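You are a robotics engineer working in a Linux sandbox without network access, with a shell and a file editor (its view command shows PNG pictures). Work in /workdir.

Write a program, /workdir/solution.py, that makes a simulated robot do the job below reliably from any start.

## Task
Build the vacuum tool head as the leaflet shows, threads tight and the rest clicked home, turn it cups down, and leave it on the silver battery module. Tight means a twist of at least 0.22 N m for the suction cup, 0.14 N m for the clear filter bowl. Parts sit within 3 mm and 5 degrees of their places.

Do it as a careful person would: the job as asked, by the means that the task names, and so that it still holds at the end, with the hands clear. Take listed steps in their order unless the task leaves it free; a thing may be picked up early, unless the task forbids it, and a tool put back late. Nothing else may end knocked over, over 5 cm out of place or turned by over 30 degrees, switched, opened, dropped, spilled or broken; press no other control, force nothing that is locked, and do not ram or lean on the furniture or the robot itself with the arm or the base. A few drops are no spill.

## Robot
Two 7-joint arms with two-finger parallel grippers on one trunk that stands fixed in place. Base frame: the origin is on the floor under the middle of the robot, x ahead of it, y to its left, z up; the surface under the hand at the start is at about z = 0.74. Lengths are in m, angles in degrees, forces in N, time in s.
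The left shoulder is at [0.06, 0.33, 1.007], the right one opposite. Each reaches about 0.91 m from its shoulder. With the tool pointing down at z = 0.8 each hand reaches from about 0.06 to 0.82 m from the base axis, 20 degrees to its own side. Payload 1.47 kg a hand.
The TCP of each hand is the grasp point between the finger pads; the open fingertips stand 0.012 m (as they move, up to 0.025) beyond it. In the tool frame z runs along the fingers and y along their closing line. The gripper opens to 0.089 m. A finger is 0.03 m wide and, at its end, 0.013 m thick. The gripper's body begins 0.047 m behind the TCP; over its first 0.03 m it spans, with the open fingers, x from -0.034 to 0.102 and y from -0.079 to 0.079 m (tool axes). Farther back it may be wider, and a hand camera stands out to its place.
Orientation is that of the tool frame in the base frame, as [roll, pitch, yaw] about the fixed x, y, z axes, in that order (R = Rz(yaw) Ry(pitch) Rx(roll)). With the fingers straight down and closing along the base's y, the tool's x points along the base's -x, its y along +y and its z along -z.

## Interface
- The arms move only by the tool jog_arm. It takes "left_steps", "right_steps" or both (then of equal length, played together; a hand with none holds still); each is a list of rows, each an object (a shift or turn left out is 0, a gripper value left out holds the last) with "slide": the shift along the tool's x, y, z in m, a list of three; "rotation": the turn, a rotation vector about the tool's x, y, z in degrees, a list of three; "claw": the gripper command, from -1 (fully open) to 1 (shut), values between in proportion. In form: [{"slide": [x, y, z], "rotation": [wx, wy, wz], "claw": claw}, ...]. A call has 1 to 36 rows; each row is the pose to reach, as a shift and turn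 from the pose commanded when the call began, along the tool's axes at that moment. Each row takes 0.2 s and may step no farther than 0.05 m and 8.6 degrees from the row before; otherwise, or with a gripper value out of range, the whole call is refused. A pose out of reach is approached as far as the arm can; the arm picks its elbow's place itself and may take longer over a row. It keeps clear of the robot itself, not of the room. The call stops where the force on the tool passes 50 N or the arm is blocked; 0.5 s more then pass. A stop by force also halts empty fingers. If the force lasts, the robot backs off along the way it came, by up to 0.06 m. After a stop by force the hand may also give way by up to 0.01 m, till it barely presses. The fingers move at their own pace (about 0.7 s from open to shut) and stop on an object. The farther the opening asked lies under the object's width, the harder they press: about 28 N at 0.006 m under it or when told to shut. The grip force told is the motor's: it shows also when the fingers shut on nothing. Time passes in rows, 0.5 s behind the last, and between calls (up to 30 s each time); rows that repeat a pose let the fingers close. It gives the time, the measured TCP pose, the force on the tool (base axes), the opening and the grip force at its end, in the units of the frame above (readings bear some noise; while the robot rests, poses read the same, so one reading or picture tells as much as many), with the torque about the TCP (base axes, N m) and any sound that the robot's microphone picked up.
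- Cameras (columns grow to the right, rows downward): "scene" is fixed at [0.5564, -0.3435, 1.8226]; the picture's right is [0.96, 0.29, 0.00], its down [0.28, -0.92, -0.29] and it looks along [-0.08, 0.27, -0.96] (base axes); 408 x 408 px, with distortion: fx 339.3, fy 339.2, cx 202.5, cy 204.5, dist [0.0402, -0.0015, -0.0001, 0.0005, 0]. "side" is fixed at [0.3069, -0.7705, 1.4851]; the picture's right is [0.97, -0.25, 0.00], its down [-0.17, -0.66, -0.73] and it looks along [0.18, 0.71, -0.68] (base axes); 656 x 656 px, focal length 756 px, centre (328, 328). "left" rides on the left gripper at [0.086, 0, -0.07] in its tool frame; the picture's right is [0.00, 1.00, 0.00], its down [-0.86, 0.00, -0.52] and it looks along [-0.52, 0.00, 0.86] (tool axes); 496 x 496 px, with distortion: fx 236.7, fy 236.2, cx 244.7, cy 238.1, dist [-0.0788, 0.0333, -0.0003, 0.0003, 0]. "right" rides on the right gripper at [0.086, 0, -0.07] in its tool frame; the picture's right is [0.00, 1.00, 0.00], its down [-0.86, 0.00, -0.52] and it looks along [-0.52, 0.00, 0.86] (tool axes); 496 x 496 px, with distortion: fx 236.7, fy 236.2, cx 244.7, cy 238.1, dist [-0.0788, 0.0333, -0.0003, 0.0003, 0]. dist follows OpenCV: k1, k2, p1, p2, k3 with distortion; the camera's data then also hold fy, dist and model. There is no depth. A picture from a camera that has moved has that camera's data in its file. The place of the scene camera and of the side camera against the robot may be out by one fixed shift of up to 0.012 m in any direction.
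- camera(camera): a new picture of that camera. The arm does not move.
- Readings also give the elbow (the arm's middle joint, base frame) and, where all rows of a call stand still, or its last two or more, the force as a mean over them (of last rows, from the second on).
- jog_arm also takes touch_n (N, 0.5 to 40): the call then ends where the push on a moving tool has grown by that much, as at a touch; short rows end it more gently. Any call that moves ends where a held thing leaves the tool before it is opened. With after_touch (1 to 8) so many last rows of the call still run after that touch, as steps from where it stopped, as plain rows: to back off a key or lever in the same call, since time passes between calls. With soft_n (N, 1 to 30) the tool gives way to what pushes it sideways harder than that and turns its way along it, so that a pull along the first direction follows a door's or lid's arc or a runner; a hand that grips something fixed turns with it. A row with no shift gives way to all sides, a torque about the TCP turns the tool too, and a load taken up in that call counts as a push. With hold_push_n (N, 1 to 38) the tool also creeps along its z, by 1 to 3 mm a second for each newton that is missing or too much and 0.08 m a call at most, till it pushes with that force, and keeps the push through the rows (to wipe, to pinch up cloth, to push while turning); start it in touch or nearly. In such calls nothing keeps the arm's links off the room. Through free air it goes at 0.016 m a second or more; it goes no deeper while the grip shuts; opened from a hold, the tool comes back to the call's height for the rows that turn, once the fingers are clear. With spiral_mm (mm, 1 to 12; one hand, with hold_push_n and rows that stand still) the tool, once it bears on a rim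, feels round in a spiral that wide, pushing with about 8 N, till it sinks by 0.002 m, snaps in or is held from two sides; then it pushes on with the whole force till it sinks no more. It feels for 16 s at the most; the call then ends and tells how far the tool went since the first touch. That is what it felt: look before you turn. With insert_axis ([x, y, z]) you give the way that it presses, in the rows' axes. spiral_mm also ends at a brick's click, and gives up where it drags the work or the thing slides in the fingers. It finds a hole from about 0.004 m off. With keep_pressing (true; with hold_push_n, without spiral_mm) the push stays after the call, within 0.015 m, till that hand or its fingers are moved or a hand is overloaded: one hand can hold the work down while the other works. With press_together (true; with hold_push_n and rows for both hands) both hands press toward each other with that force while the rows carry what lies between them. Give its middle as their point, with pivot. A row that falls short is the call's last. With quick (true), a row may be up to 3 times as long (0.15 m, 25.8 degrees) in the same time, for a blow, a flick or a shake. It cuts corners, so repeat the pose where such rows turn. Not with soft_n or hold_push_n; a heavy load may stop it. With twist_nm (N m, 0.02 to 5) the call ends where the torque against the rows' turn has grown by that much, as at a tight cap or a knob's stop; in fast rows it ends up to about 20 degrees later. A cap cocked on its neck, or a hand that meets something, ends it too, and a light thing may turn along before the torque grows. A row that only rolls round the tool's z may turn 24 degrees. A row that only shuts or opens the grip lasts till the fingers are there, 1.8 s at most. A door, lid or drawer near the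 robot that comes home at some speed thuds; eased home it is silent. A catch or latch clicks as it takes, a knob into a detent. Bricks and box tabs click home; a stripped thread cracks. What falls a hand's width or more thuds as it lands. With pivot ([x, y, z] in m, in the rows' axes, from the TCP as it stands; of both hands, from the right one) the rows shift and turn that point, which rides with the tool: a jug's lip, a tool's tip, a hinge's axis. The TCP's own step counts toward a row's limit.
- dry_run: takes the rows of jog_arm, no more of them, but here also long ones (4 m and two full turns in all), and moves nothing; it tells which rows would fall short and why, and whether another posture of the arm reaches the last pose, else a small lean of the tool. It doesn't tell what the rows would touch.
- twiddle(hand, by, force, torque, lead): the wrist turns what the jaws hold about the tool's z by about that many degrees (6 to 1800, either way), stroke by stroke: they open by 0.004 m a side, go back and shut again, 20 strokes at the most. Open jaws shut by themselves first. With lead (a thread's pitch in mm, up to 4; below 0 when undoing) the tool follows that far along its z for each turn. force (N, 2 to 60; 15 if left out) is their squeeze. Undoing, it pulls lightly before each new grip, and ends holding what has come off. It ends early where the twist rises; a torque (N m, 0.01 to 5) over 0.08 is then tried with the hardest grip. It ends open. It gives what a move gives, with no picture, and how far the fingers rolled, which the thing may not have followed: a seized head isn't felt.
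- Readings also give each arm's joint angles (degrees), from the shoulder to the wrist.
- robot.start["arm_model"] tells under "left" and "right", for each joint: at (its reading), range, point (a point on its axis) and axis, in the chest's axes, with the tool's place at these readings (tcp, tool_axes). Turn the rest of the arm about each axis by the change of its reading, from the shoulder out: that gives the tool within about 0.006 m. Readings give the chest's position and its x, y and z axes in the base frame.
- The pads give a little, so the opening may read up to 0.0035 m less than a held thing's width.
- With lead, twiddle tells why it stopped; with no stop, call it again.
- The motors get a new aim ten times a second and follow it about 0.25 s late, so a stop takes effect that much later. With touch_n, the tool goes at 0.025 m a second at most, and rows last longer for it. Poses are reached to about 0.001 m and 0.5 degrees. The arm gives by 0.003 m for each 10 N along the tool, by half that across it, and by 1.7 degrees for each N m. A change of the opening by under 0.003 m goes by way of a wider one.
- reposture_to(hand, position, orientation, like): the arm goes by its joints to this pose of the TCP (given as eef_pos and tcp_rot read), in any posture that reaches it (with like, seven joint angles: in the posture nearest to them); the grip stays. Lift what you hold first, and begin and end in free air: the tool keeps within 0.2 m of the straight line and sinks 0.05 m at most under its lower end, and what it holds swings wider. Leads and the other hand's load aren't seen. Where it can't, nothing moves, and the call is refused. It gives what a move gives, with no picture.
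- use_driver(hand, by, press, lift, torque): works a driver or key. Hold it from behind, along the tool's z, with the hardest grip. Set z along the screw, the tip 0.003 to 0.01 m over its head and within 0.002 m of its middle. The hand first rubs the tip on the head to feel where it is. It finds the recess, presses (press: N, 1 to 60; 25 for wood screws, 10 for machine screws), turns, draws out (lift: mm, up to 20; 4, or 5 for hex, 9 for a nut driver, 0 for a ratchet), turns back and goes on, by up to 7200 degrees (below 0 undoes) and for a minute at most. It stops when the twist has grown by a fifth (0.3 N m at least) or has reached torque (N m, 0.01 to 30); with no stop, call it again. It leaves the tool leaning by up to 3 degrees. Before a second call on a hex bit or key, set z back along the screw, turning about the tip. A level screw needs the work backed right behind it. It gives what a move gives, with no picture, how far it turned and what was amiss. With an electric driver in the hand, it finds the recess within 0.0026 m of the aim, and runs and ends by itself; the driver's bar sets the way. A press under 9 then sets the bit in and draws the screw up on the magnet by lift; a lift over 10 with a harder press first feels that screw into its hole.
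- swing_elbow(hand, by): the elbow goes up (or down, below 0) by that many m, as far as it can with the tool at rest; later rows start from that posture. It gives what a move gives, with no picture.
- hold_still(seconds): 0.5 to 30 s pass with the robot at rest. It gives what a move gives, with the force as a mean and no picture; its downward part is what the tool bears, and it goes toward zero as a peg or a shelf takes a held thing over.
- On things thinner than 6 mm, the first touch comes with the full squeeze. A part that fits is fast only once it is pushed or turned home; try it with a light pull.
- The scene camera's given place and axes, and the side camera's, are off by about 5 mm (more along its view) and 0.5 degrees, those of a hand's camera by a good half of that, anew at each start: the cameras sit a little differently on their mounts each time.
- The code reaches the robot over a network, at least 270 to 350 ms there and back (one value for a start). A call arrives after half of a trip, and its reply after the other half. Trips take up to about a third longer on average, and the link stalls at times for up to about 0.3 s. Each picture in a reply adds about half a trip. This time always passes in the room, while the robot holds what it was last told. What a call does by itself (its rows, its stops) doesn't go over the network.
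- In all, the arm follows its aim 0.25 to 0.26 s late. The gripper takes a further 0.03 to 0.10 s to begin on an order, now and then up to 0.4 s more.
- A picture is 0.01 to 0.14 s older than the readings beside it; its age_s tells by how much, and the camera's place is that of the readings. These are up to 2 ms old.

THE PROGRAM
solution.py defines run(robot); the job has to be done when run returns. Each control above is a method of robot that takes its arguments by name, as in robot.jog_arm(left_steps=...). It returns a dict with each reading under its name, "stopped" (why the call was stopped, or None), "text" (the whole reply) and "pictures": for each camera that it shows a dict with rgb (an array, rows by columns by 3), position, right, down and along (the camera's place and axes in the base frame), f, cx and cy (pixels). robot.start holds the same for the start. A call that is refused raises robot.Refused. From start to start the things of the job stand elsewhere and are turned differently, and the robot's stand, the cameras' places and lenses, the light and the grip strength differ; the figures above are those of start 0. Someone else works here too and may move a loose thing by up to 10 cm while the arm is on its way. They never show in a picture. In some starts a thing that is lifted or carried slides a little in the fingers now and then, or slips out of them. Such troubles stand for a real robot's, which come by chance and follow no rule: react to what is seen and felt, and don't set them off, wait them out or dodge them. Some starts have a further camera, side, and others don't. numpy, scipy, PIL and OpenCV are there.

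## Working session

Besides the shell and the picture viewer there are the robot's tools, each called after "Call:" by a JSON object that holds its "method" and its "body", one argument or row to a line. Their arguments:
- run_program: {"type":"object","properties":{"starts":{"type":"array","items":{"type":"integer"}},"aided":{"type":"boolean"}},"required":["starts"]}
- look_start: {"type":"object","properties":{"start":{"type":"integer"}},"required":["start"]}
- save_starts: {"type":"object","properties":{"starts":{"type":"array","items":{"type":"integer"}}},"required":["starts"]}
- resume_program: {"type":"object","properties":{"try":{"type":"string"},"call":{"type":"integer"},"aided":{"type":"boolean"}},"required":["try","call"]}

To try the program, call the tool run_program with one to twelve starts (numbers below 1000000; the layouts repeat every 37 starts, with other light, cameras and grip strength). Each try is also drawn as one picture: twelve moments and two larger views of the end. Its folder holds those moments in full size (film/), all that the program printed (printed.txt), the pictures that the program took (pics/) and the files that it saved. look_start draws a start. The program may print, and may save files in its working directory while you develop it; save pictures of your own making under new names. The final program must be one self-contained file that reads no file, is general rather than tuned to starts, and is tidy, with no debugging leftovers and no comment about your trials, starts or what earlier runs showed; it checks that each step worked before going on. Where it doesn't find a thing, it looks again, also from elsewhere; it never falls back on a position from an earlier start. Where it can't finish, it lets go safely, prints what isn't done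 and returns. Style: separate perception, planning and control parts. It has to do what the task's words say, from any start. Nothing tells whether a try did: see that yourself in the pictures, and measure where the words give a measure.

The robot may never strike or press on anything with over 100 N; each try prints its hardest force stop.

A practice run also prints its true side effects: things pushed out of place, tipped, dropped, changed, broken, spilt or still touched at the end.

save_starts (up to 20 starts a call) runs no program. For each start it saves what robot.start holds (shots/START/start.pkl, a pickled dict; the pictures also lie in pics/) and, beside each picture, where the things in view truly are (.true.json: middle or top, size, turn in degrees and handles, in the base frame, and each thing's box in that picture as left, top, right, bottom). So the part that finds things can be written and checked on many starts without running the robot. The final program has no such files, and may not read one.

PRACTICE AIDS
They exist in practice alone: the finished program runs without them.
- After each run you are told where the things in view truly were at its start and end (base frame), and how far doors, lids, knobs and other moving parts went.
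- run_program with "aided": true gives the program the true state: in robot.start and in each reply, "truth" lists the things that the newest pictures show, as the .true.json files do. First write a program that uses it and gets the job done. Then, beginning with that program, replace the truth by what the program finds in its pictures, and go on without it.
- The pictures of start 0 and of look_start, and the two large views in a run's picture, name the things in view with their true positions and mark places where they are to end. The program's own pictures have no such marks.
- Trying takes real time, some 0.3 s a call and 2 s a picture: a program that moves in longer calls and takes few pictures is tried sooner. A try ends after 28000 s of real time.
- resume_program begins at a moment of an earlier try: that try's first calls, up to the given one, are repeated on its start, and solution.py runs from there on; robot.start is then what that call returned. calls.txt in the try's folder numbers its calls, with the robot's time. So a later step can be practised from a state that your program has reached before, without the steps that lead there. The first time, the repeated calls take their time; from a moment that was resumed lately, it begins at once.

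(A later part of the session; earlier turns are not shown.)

Call:
{"method": "run_program", "body": {
  "starts": [151,154,162,163,164,166,167,168,170,172,174,176],
  "aided": true
}}

```text
start 151: the program ran to its end; ended at 1577 s after 650 calls; force stops 0; side effects: none; picture: runs/030_start151/film.png
truly, at the start (base frame, m): silver battery module top [0.61, -0.3, 0.837], turned -90.0 degrees; tool head frame middle [0.528, 0.001, 0.778], turned -97.0 degrees; red spacer middle [0.634, 0.195, 0.76], turned -26.0 degrees; red spacer middle [0.585, 0.236, 0.76], turned -173.0 degrees; red spacer middle [0.516, 0.259, 0.76], turned -106.0 degrees; red spacer middle [0.536, 0.211, 0.76], turned -30.0 degrees; white filter middle [0.461, 0.358, 0.752], turned -116.0 degrees; suction cup middle [0.492, 0.151, 0.758], turned -93.0 degrees; suction cup middle [0.676, 0.281, 0.758], turned -143.0 degrees; suction cup middle [0.699, -0.045, 0.758], turned -34.0 degrees; suction cup middle [0.633, 0.119, 0.758], turned 23.0 degrees; clear filter bowl middle [0.744, 0.051, 0.759], turned 6.0 degrees; yellow ejector middle [0.431, 0.022, 0.757], turned -57.0 degrees; black silencer middle [0.584, 0.186, 0.752], turned -44.0 degrees; orange tipped sensor middle [0.764, 0.155, 0.758], turned -177.0 degrees; orange tipped sensor middle [0.679, -0.109, 0.758], turned -87.0 degrees
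truly, at the end (base frame, m): silver battery module top [0.61, -0.3, 0.837], turned -90.0 degrees; tool head frame middle [0.532, -0.008, 0.778], turned -97.0 degrees; red spacer middle [0.509, 0.077, 0.787], turned -42.0 degrees; red spacer middle [0.488, -0.085, 0.787], turned 113.0 degrees; red spacer middle [0.525, -0.011, 0.777], turned -139.0 degrees; red spacer middle [0.576, 0.068, 0.787], turned -30.0 degrees; white filter middle [0.536, 0.017, 0.786], turned -153.0 degrees; suction cup middle [0.492, 0.151, 0.758], turned -93.0 degrees; suction cup middle [0.676, 0.281, 0.758], turned -143.0 degrees; suction cup middle [0.699, -0.045, 0.758], turned -34.0 degrees; suction cup middle [0.633, 0.119, 0.758], turned 23.0 degrees; clear filter bowl middle [0.536, 0.018, 0.786], turned 155.0 degrees; yellow ejector middle [0.528, -0.044, 0.785], turned -24.0 degrees; black silencer middle [0.528, -0.044, 0.805], turned 48.0 degrees; orange tipped sensor middle [0.568, -0.022, 0.785], turned -128.0 degrees; orange tipped sensor middle [0.494, -0.013, 0.785], turned -169.0 degrees
Trying again, as the held thing left the tool (staged).
Trying again, as the held thing left the tool (staged).
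Trying again, as the held thing left the tool (staged).
Trying again, as the fingers cannot get at the fallen red spacer.
Trying again, as the fingers cannot get at the fallen red spacer.
Trying again, as the fingers cannot get at the fallen red spacer.
Trying again, as the fingers cannot get at the fallen red spacer.
Giving up, as the fingers cannot get at the fallen red spacer.
Not done: fit the red spacer at (82, 34); fit the suction cup at (-82, -34); fit the suction cup at (-82, 34); fit the suction cup at (82, -34); fit the suction cup at (82, 34); tighten the suction cup at (-82, -34); tighten the suction cup at (-82, 34); tighten the suction cup at (82, -34); tighten the suction cup at (82, 34); stand the head on the module.
cpu 288

start 154: the program ran to its end; ended at 549 s after 207 calls; force stops 0; side effects: none; picture: runs/030_start154/film.png
truly, at the start (base frame, m): silver battery module top [0.56, -0.2, 0.837], turned -90.0 degrees; tool head frame middle [0.567, 0.117, 0.778], turned -139.0 degrees; red spacer middle [0.706, 0.468, 0.76], turned 120.0 degrees; red spacer middle [0.78, 0.398, 0.76], turned 35.0 degrees; red spacer middle [0.516, 0.304, 0.76], turned 160.0 degrees; red spacer middle [0.395, 0.415, 0.76], turned 153.0 degrees; white filter middle [0.769, 0.058, 0.752], turned 12.0 degrees; suction cup middle [0.52, 0.38, 0.758], turned 124.0 degrees; suction cup middle [0.435, 0.344, 0.758], turned 112.0 degrees; suction cup middle [0.561, 0.529, 0.758], turned -7.0 degrees; suction cup middle [0.598, 0.403, 0.758], turned 124.0 degrees; clear filter bowl middle [0.448, 0.438, 0.759], turned -175.0 degrees; yellow ejector middle [0.729, 0.071, 0.757], turned 10.0 degrees; black silencer middle [0.556, 0.311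, 0.752], turned 10.0 degrees; orange tipped sensor middle [0.703, -0.019, 0.758], turned -43.0 degrees; orange tipped sensor middle [0.767, 0.222, 0.758], turned 111.0 degrees
truly, at the end (base frame, m): silver battery module top [0.56, -0.2, 0.837], turned -90.0 degrees; tool head frame middle [0.567, 0.117, 0.778], turned -139.0 degrees; red spacer middle [0.706, 0.468, 0.76], turned 120.0 degrees; red spacer middle [0.78, 0.398, 0.76], turned 35.0 degrees; red spacer middle [0.516, 0.304, 0.76], turned 160.0 degrees; red spacer middle [0.395, 0.415, 0.76], turned 153.0 degrees; white filter middle [0.61, 0.075, 0.752], turned 41.0 degrees; suction cup middle [0.52, 0.38, 0.758], turned 124.0 degrees; suction cup middle [0.435, 0.344, 0.758], turned 112.0 degrees; suction cup middle [0.561, 0.529, 0.758], turned -7.0 degrees; suction cup middle [0.598, 0.403, 0.758], turned 124.0 degrees; clear filter bowl middle [0.448, 0.438, 0.759], turned -175.0 degrees; yellow ejector middle [0.729, 0.071, 0.757], turned 10.0 degrees; black silencer middle [0.556, 0.311, 0.752], turned 10.0 degrees; orange tipped sensor middle [0.703, -0.019, 0.758], turned -43.0 degrees; orange tipped sensor middle [0.767, 0.222, 0.758], turned 111.0 degrees
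Trying again, as the held thing left the tool (staged).
Trying again, as the fingers of the left hand met something.
Trying again, as the fingers of the left hand met something.
Trying again, as the fingers of the left hand met something.
Trying again, as the fingers of the left hand met something.
Giving up, as the fingers of the left hand met something.
Not done: fit the white filter at (-26, 0); fit the clear filter bowl at (-26, 0); fit the yellow ejector at (36, 0); fit the black silencer at (36, 0); fit the orange tipped sensor at (9, -37); fit the orange tipped sensor at (9, 37); fit the red spacer at (-82, -34); fit the red spacer at (-82, 34); fit the red spacer at (82, -34); fit the red spacer at (82, 34); fit the suction cup at (-82, -34); fit the suction cup at (-82, 34); fit the suction cup at (82, -34); fit the suction cup at (82, 34); tighten the clear filter bowl at (-26, 0); tighten the suction cup at (-82, -34); tighten the suction cup at (-82, 34); tighten the suction cup at (82, -34); tighten the suction cup at (82, 34); stand the head on the module.
cpu 104

start 162: the program ran to its end; ended at 2932 s after 1209 calls; force stops 0; side effects: none; picture: runs/030_start162/film.png
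truly, at the start (base frame, m): silver battery module top [0.56, -0.35, 0.837], turned -90.0 degrees; tool head frame middle [0.466, -0.076, 0.778], turned 102.0 degrees; red spacer middle [0.479, 0.368, 0.76], turned 28.0 degrees; red spacer middle [0.579, 0.202, 0.76], turned -148.0 degrees; red spacer middle [0.437, 0.203, 0.76], turned 7.0 degrees; red spacer middle [0.75, 0.299, 0.76], turned 123.0 degrees; white filter middle [0.571, -0.114, 0.752], turned 65.0 degrees; suction cup middle [0.707, -0.138, 0.758], turned -136.0 degrees; suction cup middle [0.488, 0.18, 0.758], turned 92.0 degrees; suction cup middle [0.73, 0.238, 0.758], turned -64.0 degrees; suction cup middle [0.673, 0.002, 0.758], turned 161.0 degrees; clear filter bowl middle [0.474, 0.067, 0.759], turned -174.0 degrees; yellow ejector middle [0.744, 0.06, 0.757], turned -25.0 degrees; black silencer middle [0.565, -0.075, 0.752], turned -20.0 degrees; orange tipped sensor middle [0.696, 0.058, 0.758], turned 146.0 degrees; orange tipped sensor middle [0.416, 0.073, 0.758], turned 67.0 degrees
truly, at the end (base frame, m): silver battery module top [0.56, -0.35, 0.837], turned -90.0 degrees; tool head frame middle [0.561, -0.352, 0.902], turned -88.0 degrees; red spacer middle [0.597, -0.432, 0.893], turned 52.0 degrees; red spacer middle [0.524, -0.271, 0.893], turned -168.0 degrees; red spacer middle [0.593, -0.268, 0.893], turned 29.0 degrees; red spacer middle [0.529, -0.435, 0.893], turned -86.0 degrees; white filter middle [0.56, -0.326, 0.892], turned -18.0 degrees; suction cup middle [0.597, -0.433, 0.855], turned 7.0 degrees; suction cup middle [0.592, -0.269, 0.855], turned 173.0 degrees; suction cup middle [0.529, -0.435, 0.855], turned -24.0 degrees; suction cup middle [0.524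, -0.271, 0.855], turned 117.0 degrees; clear filter bowl middle [0.56, -0.326, 0.894], turned -146.0 degrees; yellow ejector middle [0.562, -0.388, 0.895], turned 4.0 degrees; black silencer middle [0.562, -0.388, 0.874], turned 33.0 degrees; orange tipped sensor middle [0.524, -0.362, 0.895], turned -116.0 degrees; orange tipped sensor middle [0.598, -0.36, 0.895], turned -38.0 degrees
Trying again, as the clear filter bowl is not where it was.
Trying again, as the held thing left the tool (staged).
Trying again, as the held thing left the tool (staged).
Trying again, as the held thing left the tool (staged).
The head is built and stands on the module.
cpu 538

start 163: the program ran to its end; ended at 2965 s after 1215 calls; force stops 0; side effects: none; picture: runs/030_start163/film.png
truly, at the start (base frame, m): silver battery module top [0.51, -0.3, 0.837], turned -90.0 degrees; tool head frame middle [0.404, -0.009, 0.778], turned 75.0 degrees; red spacer middle [0.662, 0.007, 0.76], turned -74.0 degrees; red spacer middle [0.599, 0.132, 0.76], turned -42.0 degrees; red spacer middle [0.348, 0.255, 0.76], turned -116.0 degrees; red spacer middle [0.395, 0.214, 0.76], turned 163.0 degrees; white filter middle [0.564, 0.196, 0.752], turned 148.0 degrees; suction cup middle [0.598, -0.09, 0.758], turned -111.0 degrees; suction cup middle [0.595, 0.333, 0.758], turned 84.0 degrees; suction cup middle [0.469, 0.402, 0.758], turned 119.0 degrees; suction cup middle [0.384, 0.15, 0.758], turned 176.0 degrees; clear filter bowl middle [0.748, -0.016, 0.759], turned -33.0 degrees; yellow ejector middle [0.562, 0.006, 0.757], turned -128.0 degrees; black silencer middle [0.433, 0.143, 0.752], turned 127.0 degrees; orange tipped sensor middle [0.544,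 -0.036, 0.758], turned -68.0 degrees; orange tipped sensor middle [0.574, 0.277, 0.758], turned 2.0 degrees
truly, at the end (base frame, m): silver battery module top [0.51, -0.3, 0.837], turned -90.0 degrees; tool head frame middle [0.51, -0.301, 0.902], turned -90.0 degrees; red spacer middle [0.475, -0.218, 0.893], turned 82.0 degrees; red spacer middle [0.543, -0.219, 0.893], turned 16.0 degrees; red spacer middle [0.475, -0.383, 0.893], turned -107.0 degrees; red spacer middle [0.544, -0.382, 0.893], turned 124.0 degrees; white filter middle [0.509, -0.274, 0.892], turned -131.0 degrees; suction cup middle [0.475, -0.219, 0.855], turned -32.0 degrees; suction cup middle [0.544, -0.383, 0.855], turned 164.0 degrees; suction cup middle [0.476, -0.383, 0.855], turned 160.0 degrees; suction cup middle [0.543, -0.219, 0.855], turned 57.0 degrees; clear filter bowl middle [0.51, -0.275, 0.894], turned -152.0 degrees; yellow ejector middle [0.51, -0.337, 0.895], turned 49.0 degrees; black silencer middle [0.51, -0.337, 0.874], turned -128.0 degrees; orange tipped sensor middle [0.473, -0.31, 0.895], turned -43.0 degrees; orange tipped sensor middle [0.547, -0.31, 0.895], turned -22.0 degrees
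Trying again, as the held thing left the tool (staged).
Trying again, as the held thing left the tool (staged).
Trying again, as no red spacer is to be seen.
Trying again, as the held thing left the tool (staged).
Trying again, as the right hand did not get there: stopped in row 16 (right hand): the held thing left the tool; the commanded pose is now the measured one.
The head is built and stands on the module.
cpu 519

start 164: the program ran to its end; ended at 3176 s after 1280 calls; force stops 0; side effects: none; picture: runs/030_start164/film.png
truly, at the start (base frame, m): silver battery module top [0.56, -0.2, 0.837], turned -90.0 degrees; tool head frame middle [0.421, 0.072, 0.778], turned -88.0 degrees; red spacer middle [0.65, 0.277, 0.76], turned 48.0 degrees; red spacer middle [0.475, 0.211, 0.76], turned 173.0 degrees; red spacer middle [0.586, 0.147, 0.76], turned -92.0 degrees; red spacer middle [0.506, 0.258, 0.76], turned -26.0 degrees; white filter middle [0.548, -0.018, 0.752], turned 1.0 degrees; suction cup middle [0.549, 0.078, 0.758], turned 68.0 degrees; suction cup middle [0.622, 0.4, 0.758], turned -136.0 degrees; suction cup middle [0.686, 0.171, 0.758], turned 39.0 degrees; suction cup middle [0.58, 0.221, 0.758], turned 51.0 degrees; clear filter bowl middle [0.672, 0.089, 0.759], turned 115.0 degrees; yellow ejector middle [0.622, 0.044, 0.757], turned 108.0 degrees; black silencer middle [0.75, 0.266, 0.752], turned 151.0 degrees; orange tipped sensor middle [0.65, 0.227, 0.758], turned 114.0 degrees; orange tipped sensor middle [0.555, 0.284, 0.758], turned 16.0 degrees
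truly, at the end (base frame, m): tool head frame middle [0.561, -0.199, 0.902], turned 90.0 degrees; red spacer middle [0.595, -0.117, 0.893], turned -14.0 degrees; red spacer middle [0.527, -0.117, 0.893], turned -168.0 degrees; red spacer middle [0.527, -0.281, 0.893], turned 101.0 degrees; red spacer middle [0.594, -0.281, 0.893], turned 41.0 degrees; white filter middle [0.561, -0.225, 0.892], turned 39.0 degrees; suction cup middle [0.526, -0.281, 0.855], turned 141.0 degrees; suction cup middle [0.527, -0.117, 0.855], turned 54.0 degrees; suction cup middle [0.594, -0.281, 0.855], turned -165.0 degrees; suction cup middle [0.595, -0.117, 0.855], turned -18.0 degrees; clear filter bowl middle [0.561, -0.225, 0.894], turned 100.0 degrees; yellow ejector middle [0.561, -0.163, 0.895], turned -136.0 degrees; black silencer middle [0.561, -0.163, 0.874], turned -87.0 degrees; orange tipped sensor middle [0.524, -0.19, 0.895], turned -134.0 degrees; orange tipped sensor middle [0.598, -0.19, 0.895], turned 178.0 degrees; silver battery module middle [0.56, -0.2, 0.794], turned -90.0 degrees
Trying again, as the held thing left the tool (staged).
Trying again, as the held thing left the tool (staged).
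Trying again, as the held thing left the tool (staged).
Trying again, as the left hand did not get there: it fell short.
Trying again, as the left hand did not get there: it fell short.
Trying again, as the left hand did not get there: stopped in row 8 (left hand): the held thing left the tool; the commanded pose is now the measured one.
Trying again, as the right hand did not get there: it fell short.
Trying again, as the right hand did not get there: stopped in row 16 (right hand): the held thing left the tool; the commanded pose is now the measured one.
The head is built and stands on the module.
cpu 588

start 166: the program ran to its end; ended at 3237 s after 1311 calls; force stops 0; side effects: none; picture: runs/030_start166/film.png
truly, at the start (base frame, m): silver battery module top [0.56, -0.4, 0.837], turned -90.0 degrees; tool head frame middle [0.444, -0.097, 0.778], turned 80.0 degrees; red spacer middle [0.54, -0.166, 0.76], turned 43.0 degrees; red spacer middle [0.588, 0.055, 0.76], turned 135.0 degrees; red spacer middle [0.403, 0.147, 0.76], turned -159.0 degrees; red spacer middle [0.581, 0.224, 0.76], turned -52.0 degrees; white filter middle [0.514, 0.227, 0.752], turned 11.0 degrees; suction cup middle [0.726, 0.216, 0.758], turned 71.0 degrees; suction cup middle [0.769, 0.046, 0.758], turned -30.0 degrees; suction cup middle [0.667, 0.038, 0.758], turned -86.0 degrees; suction cup middle [0.761, -0.072, 0.758], turned -37.0 degrees; clear filter bowl middle [0.659, -0.105, 0.759], turned 85.0 degrees; yellow ejector middle [0.626, 0.133, 0.757], turned -80.0 degrees; black silencer middle [0.547, 0.008, 0.752], turned -19.0 degrees; orange tipped sensor middle [0.539, -0.057, 0.758], turned -11.0 degrees; orange tipped sensor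 middle [0.634, -0.18, 0.758], turned 10.0 degrees
truly, at the end (base frame, m): silver battery module top [0.56, -0.4, 0.837], turned -90.0 degrees; tool head frame middle [0.56, -0.4, 0.902], turned -90.0 degrees; red spacer middle [0.526, -0.482, 0.893], turned -53.0 degrees; red spacer middle [0.594, -0.318, 0.893], turned -167.0 degrees; red spacer middle [0.526, -0.318, 0.893], turned -177.0 degrees; red spacer middle [0.594, -0.482, 0.893], turned 29.0 degrees; white filter middle [0.56, -0.374, 0.892], turned 33.0 degrees; suction cup middle [0.526, -0.482, 0.855], turned 15.0 degrees; suction cup middle [0.526, -0.318, 0.855], turned -77.0 degrees; suction cup middle [0.594, -0.318, 0.855], turned -28.0 degrees; suction cup middle [0.594, -0.482, 0.855], turned -116.0 degrees; clear filter bowl middle [0.56, -0.374, 0.894], turned 99.0 degrees; yellow ejector middle [0.56, -0.436, 0.895], turned 59.0 degrees; black silencer middle [0.56, -0.436, 0.874], turned 54.0 degrees; orange tipped sensor middle [0.597, -0.409, 0.895], turned 20.0 degrees; orange tipped sensor middle [0.523, -0.409, 0.895], turned -37.0 degrees
Trying again, as the clear filter bowl is not where it was.
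Trying again, as the held thing left the tool (staged).
Trying again, as the held thing left the tool (staged).
Trying again, as the held thing left the tool (staged).
Trying again, as the right hand did not get there: it fell short.
Trying again, as the head is not to be seen.
The head is built and stands on the module.
cpu 611

start 167: the program ran to its end; ended at 1713 s after 728 calls; force stops 0; side effects: none; picture: runs/030_start167/film.png
truly, at the start (base frame, m): silver battery module top [0.56, -0.3, 0.837], turned -90.0 degrees; tool head frame middle [0.49, 0.03, 0.778], turned -90.0 degrees; red spacer middle [0.586, -0.032, 0.76], turned 66.0 degrees; red spacer middle [0.403, 0.162, 0.76], turned -130.0 degrees; red spacer middle [0.633, 0.216, 0.76], turned -141.0 degrees; red spacer middle [0.585, 0.065, 0.76], turned -38.0 degrees; white filter middle [0.652, 0.015, 0.752], turned -81.0 degrees; suction cup middle [0.576, 0.297, 0.758], turned 140.0 degrees; suction cup middle [0.56, 0.21, 0.758], turned -64.0 degrees; suction cup middle [0.456, 0.361, 0.758], turned -82.0 degrees; suction cup middle [0.683, 0.098, 0.758], turned 128.0 degrees; clear filter bowl middle [0.591, -0.086, 0.759], turned 70.0 degrees; yellow ejector middle [0.398, 0.046, 0.757], turned 162.0 degrees; black silencer middle [0.694, -0.147, 0.752], turned -37.0 degrees; orange tipped sensor middle [0.464, -0.126, 0.758], turned -42.0 degrees; orange tipped sensor middle [0.588, 0.007, 0.758], turned -66.0 degrees
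truly, at the end (base frame, m): silver battery module top [0.56, -0.3, 0.837], turned -90.0 degrees; tool head frame middle [0.494, 0.032, 0.778], turned -91.0 degrees; red spacer middle [0.458, -0.049, 0.787], turned 69.0 degrees; red spacer middle [0.53, 0.113, 0.787], turned -143.0 degrees; red spacer middle [0.526, -0.051, 0.787], turned -6.0 degrees; red spacer middle [0.462, 0.115, 0.787], turned -30.0 degrees; white filter middle [0.495, 0.057, 0.786], turned -68.0 degrees; suction cup middle [0.523, 0.123, 0.865], turned -169.0 degrees; suction cup middle [0.53, 0.113, 0.829], turned -74.0 degrees; suction cup middle [0.458, -0.049, 0.829], turned -130.0 degrees; suction cup middle [0.462, 0.115, 0.829], turned 117.0 degrees; clear filter bowl middle [0.495, 0.058, 0.786], turned -163.0 degrees; yellow ejector middle [0.493, -0.004, 0.785], turned 173.0 degrees; black silencer middle [0.493, -0.004, 0.805], turned -18.0 degrees; orange tipped sensor middle [0.531, 0.022, 0.785], turned -125.0 degrees; orange tipped sensor middle [0.457, 0.024, 0.785], turned -119.0 degrees
Trying again, as the held thing left the tool (staged).
Trying again, as the held thing left the tool (staged).
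Trying again, as the left hand was stopped on its way up: stopped in row 5 (left hand): the held thing left the tool; the commanded pose is now the measured one.
Trying again, as the held thing left the tool (staged).
Trying again, as no suction cup is to be seen.
Trying again, as no suction cup is to be seen.
Trying again, as no suction cup is to be seen.
Trying again, as no suction cup is to be seen.
Trying again, as no suction cup is to be seen.
Giving up, as no suction cup is to be seen.
Not done: fit the suction cup at (82, 34); tighten the suction cup at (-82, -34); tighten the suction cup at (-82, 34); tighten the suction cup at (82, -34); tighten the suction cup at (82, 34); stand the head on the module.
cpu 308

start 168: the program ran to its end; ended at 3134 s after 1282 calls; force stops 0; side effects: none; picture: runs/030_start168/film.png
truly, at the start (base frame, m): silver battery module top [0.61, -0.25, 0.837], turned -90.0 degrees; tool head frame middle [0.599, 0.051, 0.778], turned -1.0 degrees; red spacer middle [0.491, 0.214, 0.76], turned 4.0 degrees; red spacer middle [0.674, 0.367, 0.76], turned 8.0 degrees; red spacer middle [0.467, 0.299, 0.76], turned -17.0 degrees; red spacer middle [0.774, 0.417, 0.76], turned -172.0 degrees; white filter middle [0.528, 0.362, 0.752], turned -75.0 degrees; suction cup middle [0.754, 0.071, 0.758], turned 162.0 degrees; suction cup middle [0.669, 0.159, 0.758], turned 142.0 degrees; suction cup middle [0.726, 0.241, 0.758], turned -6.0 degrees; suction cup middle [0.595, 0.402, 0.758], turned -68.0 degrees; clear filter bowl middle [0.614, 0.275, 0.759], turned 65.0 degrees; yellow ejector middle [0.795, -0.067, 0.757], turned 158.0 degrees; black silencer middle [0.739, 0.349, 0.752], turned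 77.0 degrees; orange tipped sensor middle [0.74, -0.102, 0.758], turned 52.0 degrees; orange tipped sensor middle [0.807, 0.009, 0.758], turned -85.0 degrees
truly, at the end (base frame, m): tool head frame middle [0.611, -0.25, 0.902], turned 90.0 degrees; red spacer middle [0.577, -0.331, 0.893], turned 102.0 degrees; red spacer middle [0.645, -0.332, 0.893], turned 154.0 degrees; red spacer middle [0.646, -0.168, 0.893], turned 89.0 degrees; red spacer middle [0.577, -0.168, 0.893], turned -51.0 degrees; white filter middle [0.61, -0.276, 0.892], turned -166.0 degrees; suction cup middle [0.577, -0.168, 0.855], turned 159.0 degrees; suction cup middle [0.645, -0.332, 0.855], turned 147.0 degrees; suction cup middle [0.577, -0.332, 0.855], turned -11.0 degrees; suction cup middle [0.645, -0.168, 0.855], turned 111.0 degrees; clear filter bowl middle [0.611, -0.276, 0.894], turned -111.0 degrees; yellow ejector middle [0.611, -0.214, 0.895], turned -8.0 degrees; black silencer middle [0.611, -0.214, 0.874], turned 40.0 degrees; orange tipped sensor middle [0.648, -0.241, 0.895], turned -22.0 degrees; orange tipped sensor middle [0.574, -0.241, 0.895], turned -171.0 degrees; silver battery module middle [0.61, -0.25, 0.794], turned -90.0 degrees
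Trying again, as the held thing left the tool (staged).
Trying again, as the left hand did not get there: it fell short.
Trying again, as the held thing left the tool (staged).
Trying again, as the held thing left the tool (staged).
Trying again, as the suction cup sits askew in the fingers.
The head is built and stands on the module.
cpu 492

start 170: the program ran to its end; ended at 1170 s after 411 calls; force stops 0; side effects: none; picture: runs/030_start170/film.png
truly, at the start (base frame, m): silver battery module top [0.51, -0.3, 0.837], turned -90.0 degrees; tool head frame middle [0.421, 0.012, 0.778], turned 80.0 degrees; red spacer middle [0.452, 0.322, 0.76], turned 72.0 degrees; red spacer middle [0.346, 0.178, 0.76], turned -171.0 degrees; red spacer middle [0.482, 0.264, 0.76], turned 106.0 degrees; red spacer middle [0.71, -0.109, 0.76], turned -146.0 degrees; white filter middle [0.432, 0.205, 0.752], turned -66.0 degrees; suction cup middle [0.572, 0.162, 0.758], turned -48.0 degrees; suction cup middle [0.59, 0.092, 0.758], turned 99.0 degrees; suction cup middle [0.562, 0.388, 0.758], turned 87.0 degrees; suction cup middle [0.578, 0.291, 0.758], turned -66.0 degrees; clear filter bowl middle [0.71, 0.135, 0.759], turned 107.0 degrees; yellow ejector middle [0.659, 0.277, 0.757], turned -7.0 degrees; black silencer middle [0.598, 0.026, 0.752], turned -126.0 degrees; orange tipped sensor middle [0.548, 0.0, 0.758], turned -30.0 degrees; orange tipped sensor middle [0.599, -0.092, 0.758], turned -68.0 degrees
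truly, at the end (base frame, m): silver battery module top [0.51, -0.3, 0.837], turned -90.0 degrees; tool head frame middle [0.421, 0.011, 0.778], turned 79.0 degrees; red spacer middle [0.452, 0.322, 0.76], turned 72.0 degrees; red spacer middle [0.346, 0.178, 0.76], turned -171.0 degrees; red spacer middle [0.482, 0.264, 0.76], turned 106.0 degrees; red spacer middle [0.71, -0.109, 0.76], turned -146.0 degrees; white filter middle [0.416, -0.014, 0.786], turned -77.0 degrees; suction cup middle [0.572, 0.162, 0.758], turned -48.0 degrees; suction cup middle [0.59, 0.092, 0.758], turned 99.0 degrees; suction cup middle [0.562, 0.388, 0.758], turned 87.0 degrees; suction cup middle [0.578, 0.291, 0.758], turned -66.0 degrees; clear filter bowl middle [0.525, -0.075, 0.759], turned 101.0 degrees; yellow ejector middle [0.659, 0.277, 0.757], turned -7.0 degrees; black silencer middle [0.598, 0.026, 0.752], turned -126.0 degrees; orange tipped sensor middle [0.548, 0.0, 0.758], turned -30.0 degrees; orange tipped sensor middle [0.599, -0.092, 0.758], turned -68.0 degrees
Trying again, as the held thing left the tool (staged).
Trying again, as the clear filter bowl does not go in.
Trying again, as the clear filter bowl does not go in.
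Trying again, as the clear filter bowl does not go in.
Trying again, as the clear filter bowl does not go in.
Giving up, as the clear filter bowl does not go in.
Not done: fit the clear filter bowl at (-26, 0); fit the yellow ejector at (36, 0); fit the black silencer at (36, 0); fit the orange tipped sensor at (9, -37); fit the orange tipped sensor at (9, 37); fit the red spacer at (-82, -34); fit the red spacer at (-82, 34); fit the red spacer at (82, -34); fit the red spacer at (82, 34); fit the suction cup at (-82, -34); fit the suction cup at (-82, 34); fit the suction cup at (82, -34); fit the suction cup at (82, 34); tighten the clear filter bowl at (-26, 0); tighten the suction cup at (-82, -34); tighten the suction cup at (-82, 34); tighten the suction cup at (82, -34); tighten the suction cup at (82, 34); stand the head on the module.
cpu 138

start 172: the program ran to its end; ended at 3156 s after 1230 calls; force stops 0; side effects: th frame on the floor; th spacer0 on the floor; th spacer1 on the floor; th spacer2 on the floor; th spacer3 on the floor; th bowl on the floor; picture: runs/030_start172/film.png
truly, at the start (base frame, m): silver battery module top [0.61, -0.4, 0.837], turned -90.0 degrees; tool head frame middle [0.554, -0.055, 0.778], turned -86.0 degrees; red spacer middle [0.687, -0.057, 0.76], turned 76.0 degrees; red spacer middle [0.472, 0.121, 0.76], turned 15.0 degrees; red spacer middle [0.562, 0.143, 0.76], turned 89.0 degrees; red spacer middle [0.553, 0.258, 0.76], turned 71.0 degrees; white filter middle [0.749, -0.084, 0.752], turned -84.0 degrees; suction cup middle [0.778, 0.189, 0.758], turned -135.0 degrees; suction cup middle [0.66, 0.126, 0.758], turned 22.0 degrees; suction cup middle [0.517, 0.308, 0.758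], turned -5.0 degrees; suction cup middle [0.675, 0.316, 0.758], turned 85.0 degrees; clear filter bowl middle [0.455, -0.056, 0.759], turned 60.0 degrees; yellow ejector middle [0.765, 0.058, 0.757], turned -65.0 degrees; black silencer middle [0.635, 0.19, 0.752], turned -93.0 degrees; orange tipped sensor middle [0.6, 0.074, 0.758], turned -122.0 degrees; orange tipped sensor middle [0.652, 0.0, 0.758], turned -108.0 degrees
truly, at the end (base frame, m): silver battery module top [0.61, -0.4, 0.837], turned -90.0 degrees; tool head frame middle [0.407, 0.883, 0.038], turned -31.0 degrees; red spacer middle [0.354, 0.955, 0.047], turned 140.0 degrees; red spacer middle [0.495, 0.87, 0.047], turned -45.0 degrees; red spacer middle [0.319, 0.897, 0.047], turned -159.0 degrees; red spacer middle [0.46, 0.811, 0.047], turned 59.0 degrees; white filter middle [0.384, 0.897, 0.046], turned -15.0 degrees; suction cup middle [0.459, 0.812, 0.085], turned -12.0 degrees; suction cup middle [0.494, 0.87, 0.085], turned -84.0 degrees; suction cup middle [0.319, 0.897, 0.085], turned -104.0 degrees; suction cup middle [0.354, 0.955, 0.085], turned -139.0 degrees; clear filter bowl middle [0.384, 0.897, 0.046], turned -87.0 degrees; yellow ejector middle [0.437, 0.865, 0.045], turned 26.0 degrees; black silencer middle [0.437, 0.865, 0.065], turned -56.0 degrees; orange tipped sensor middle [0.433, 0.91, 0.045], turned 22.0 degrees; orange tipped sensor middle [0.395, 0.847, 0.045], turned -65.0 degrees
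Trying again, as the held thing left the tool (staged).
Trying again, as the held thing left the tool (staged).
Trying again, as the held thing left the tool (staged).
Trying again, as the head is not to be seen.
Trying again, as the head is not to be seen.
Trying again, as the head is not to be seen.
Trying again, as the head is not to be seen.
Trying again, as the head is not to be seen.
Giving up, as the head is not to be seen.
Not done: stand the head on the module.
cpu 645

start 174: the program ran to its end; ended at 446 s after 159 calls; force stops 0; side effects: th filter on the floor; picture: runs/030_start174/film.png
truly, at the start (base frame, m): silver battery module top [0.61, -0.35, 0.837], turned -90.0 degrees; tool head frame middle [0.54, -0.02, 0.778], turned -90.0 degrees; red spacer middle [0.469, 0.238, 0.76], turned -102.0 degrees; red spacer middle [0.745, 0.052, 0.76], turned -136.0 degrees; red spacer middle [0.65, 0.262, 0.76], turned 57.0 degrees; red spacer middle [0.596, 0.12, 0.76], turned 120.0 degrees; white filter middle [0.448, -0.151, 0.752], turned -90.0 degrees; suction cup middle [0.715, -0.061, 0.758], turned -34.0 degrees; suction cup middle [0.829, 0.19, 0.758], turned 180.0 degrees; suction cup middle [0.659, 0.161, 0.758], turned 67.0 degrees; suction cup middle [0.505, 0.295, 0.758], turned 50.0 degrees; clear filter bowl middle [0.637, 0.32, 0.759], turned -51.0 degrees; yellow ejector middle [0.744, -0.001, 0.757], turned -122.0 degrees; black silencer middle [0.464, -0.01, 0.752], turned 101.0 degrees; orange tipped sensor middle [0.627, -0.019, 0.758], turned 4.0 degrees; orange tipped sensor middle [0.792, -0.161, 0.758], turned -70.0 degrees
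truly, at the end (base frame, m): silver battery module top [0.61, -0.35, 0.837], turned -90.0 degrees; tool head frame middle [0.54, -0.02, 0.778], turned -90.0 degrees; red spacer middle [0.469, 0.238, 0.76], turned -102.0 degrees; red spacer middle [0.745, 0.052, 0.76], turned -136.0 degrees; red spacer middle [0.65, 0.262, 0.76], turned 57.0 degrees; red spacer middle [0.596, 0.12, 0.76], turned 120.0 degrees; white filter middle [-0.256, -0.614, 0.009], turned -80.0 degrees; suction cup middle [0.715, -0.061, 0.758], turned -34.0 degrees; suction cup middle [0.829, 0.19, 0.758], turned 180.0 degrees; suction cup middle [0.659, 0.161, 0.758], turned 67.0 degrees; suction cup middle [0.505, 0.295, 0.758], turned 50.0 degrees; clear filter bowl middle [0.637, 0.32, 0.759], turned -51.0 degrees; yellow ejector middle [0.744, -0.001, 0.757], turned -122.0 degrees; black silencer middle [0.464, -0.01, 0.752], turned 101.0 degrees; orange tipped sensor middle [0.627, -0.019, 0.758], turned 4.0 degrees; orange tipped sensor middle [0.792, -0.161, 0.758], turned -70.0 degrees
Trying again, as the held thing left the tool (staged).
Trying again, as no white filter is to be seen.
Trying again, as no white filter is to be seen.
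Trying again, as no white filter is to be seen.
Trying again, as no white filter is to be seen.
Giving up, as no white filter is to be seen.
Not done: fit the white filter at (-26, 0); fit the clear filter bowl at (-26, 0); fit the yellow ejector at (36, 0); fit the black silencer at (36, 0); fit the orange tipped sensor at (9, -37); fit the orange tipped sensor at (9, 37); fit the red spacer at (-82, -34); fit the red spacer at (-82, 34); fit the red spacer at (82, -34); fit the red spacer at (82, 34); fit the suction cup at (-82, -34); fit the suction cup at (-82, 34); fit the suction cup at (82, -34); fit the suction cup at (82, 34); tighten the clear filter bowl at (-26, 0); tighten the suction cup at (-82, -34); tighten the suction cup at (-82, 34); tighten the suction cup at (82, -34); tighten the suction cup at (82, 34); stand the head on the module.
cpu 115

start 176: the program ran to its end; ended at 2990 s after 1254 calls; force stops 0; side effects: none; picture: runs/030_start176/film.png
truly, at the start (base frame, m): silver battery module top [0.51, -0.25, 0.837], turned -90.0 degrees; tool head frame middle [0.417, 0.05, 0.778], turned 99.0 degrees; red spacer middle [0.469, 0.298, 0.76], turned 118.0 degrees; red spacer middle [0.363, 0.452, 0.76], turned 45.0 degrees; red spacer middle [0.721, -0.003, 0.76], turned 175.0 degrees; red spacer middle [0.535, 0.206, 0.76], turned 131.0 degrees; white filter middle [0.426, 0.357, 0.752], turned -114.0 degrees; suction cup middle [0.543, 0.328, 0.758], turned 132.0 degrees; suction cup middle [0.697, 0.231, 0.758], turned 112.0 degrees; suction cup middle [0.632, 0.431, 0.758], turned 131.0 degrees; suction cup middle [0.736, 0.14, 0.758], turned 60.0 degrees; clear filter bowl middle [0.54, -0.044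, 0.759], turned -155.0 degrees; yellow ejector middle [0.611, 0.222, 0.757], turned 54.0 degrees; black silencer middle [0.603, -0.023, 0.752], turned -139.0 degrees; orange tipped sensor middle [0.396, 0.261, 0.758], turned 156.0 degrees; orange tipped sensor middle [0.698, 0.039, 0.758], turned -37.0 degrees
truly, at the end (base frame, m): silver battery module top [0.51, -0.25, 0.837], turned -90.0 degrees; tool head frame middle [0.512, -0.249, 0.902], turned -90.0 degrees; red spacer middle [0.478, -0.167, 0.893], turned -69.0 degrees; red spacer middle [0.546, -0.331, 0.893], turned -20.0 degrees; red spacer middle [0.477, -0.331, 0.893], turned -164.0 degrees; red spacer middle [0.546, -0.167, 0.893], turned -98.0 degrees; white filter middle [0.512, -0.223, 0.892], turned 155.0 degrees; suction cup middle [0.546, -0.167, 0.855], turned 141.0 degrees; suction cup middle [0.477, -0.331, 0.855], turned -109.0 degrees; suction cup middle [0.478, -0.167, 0.855], turned 157.0 degrees; suction cup middle [0.545, -0.331, 0.855], turned -153.0 degrees; clear filter bowl middle [0.512, -0.223, 0.894], turned 107.0 degrees; yellow ejector middle [0.512, -0.285, 0.895], turned -66.0 degrees; black silencer middle [0.512, -0.285, 0.874], turned 146.0 degrees; orange tipped sensor middle [0.549, -0.258, 0.895], turned -127.0 degrees; orange tipped sensor middle [0.475, -0.258, 0.895], turned -110.0 degrees
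Trying again, as the held thing left the tool (staged).
Trying again, as the fingers cannot get at the fallen orange tipped sensor.
Trying again, as the held thing left the tool (staged).
Trying again, as the held thing left the tool (staged).
Trying again, as the right hand did not get there: stopped in row 16 (right hand): the held thing left the tool; the commanded pose is now the measured one.
The head is built and stands on the module.
cpu 436
```

```bash
cd /workdir && cp core8.py solution.py && ls && wc -l src/*.py core8.py
```

```text
__pycache__
_dev.py
_e.py
build.sh
colstat.py
core.py
core3.py
core4.py
core5.py
core6.py
core7.py
core8.py
dev_util.py
devtail.py
ds.py
dsp.py
e1.py
e10.py
e10_body.py
e10_main.py
e11.py
e12.py
e13_body.py
e14_body.py
e2.py
e3.py
e4.py
e5.py
e6.py
e7.py
e8.py
e9.py
ed.py
exp_head.py
fitgeo.py
fitparts.py
geo.py
layouts.py
lib0.py
lint.py
mk.sh
old_ctx3
old_ctx4
p.py
p1.py
p2.py
pics
prof.py
replay.py
runs
shots
solution.py
src
src_core8
start0
t_56.py
t_ask.py
t_chroma.py
t_close.py
t_f.py
t_fall.py
t_fk.py
t_geo.py
t_hand.py
t_hd.py
t_head.py
t_head2.py
t_hover.py
t_hover2.py
t_j.py
t_lab.py
t_mod.py
t_mod2.py
t_mod3.py
t_n.py
t_pics.py
t_pl2.py
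t_plan.py
t_plate.py
t_png.py
t_rep.py
t_stat.py
t_survey.py
t_x.py
v
x.npy
   204 src/a_geometry.py
   129 src/b_models.py
   608 src/c_perception.py
   370 src/d_planning.py
   307 src/e_control.py
   190 src/f_scene.py
   645 src/g_job.py
  2237 core8.py
  4690 total
```

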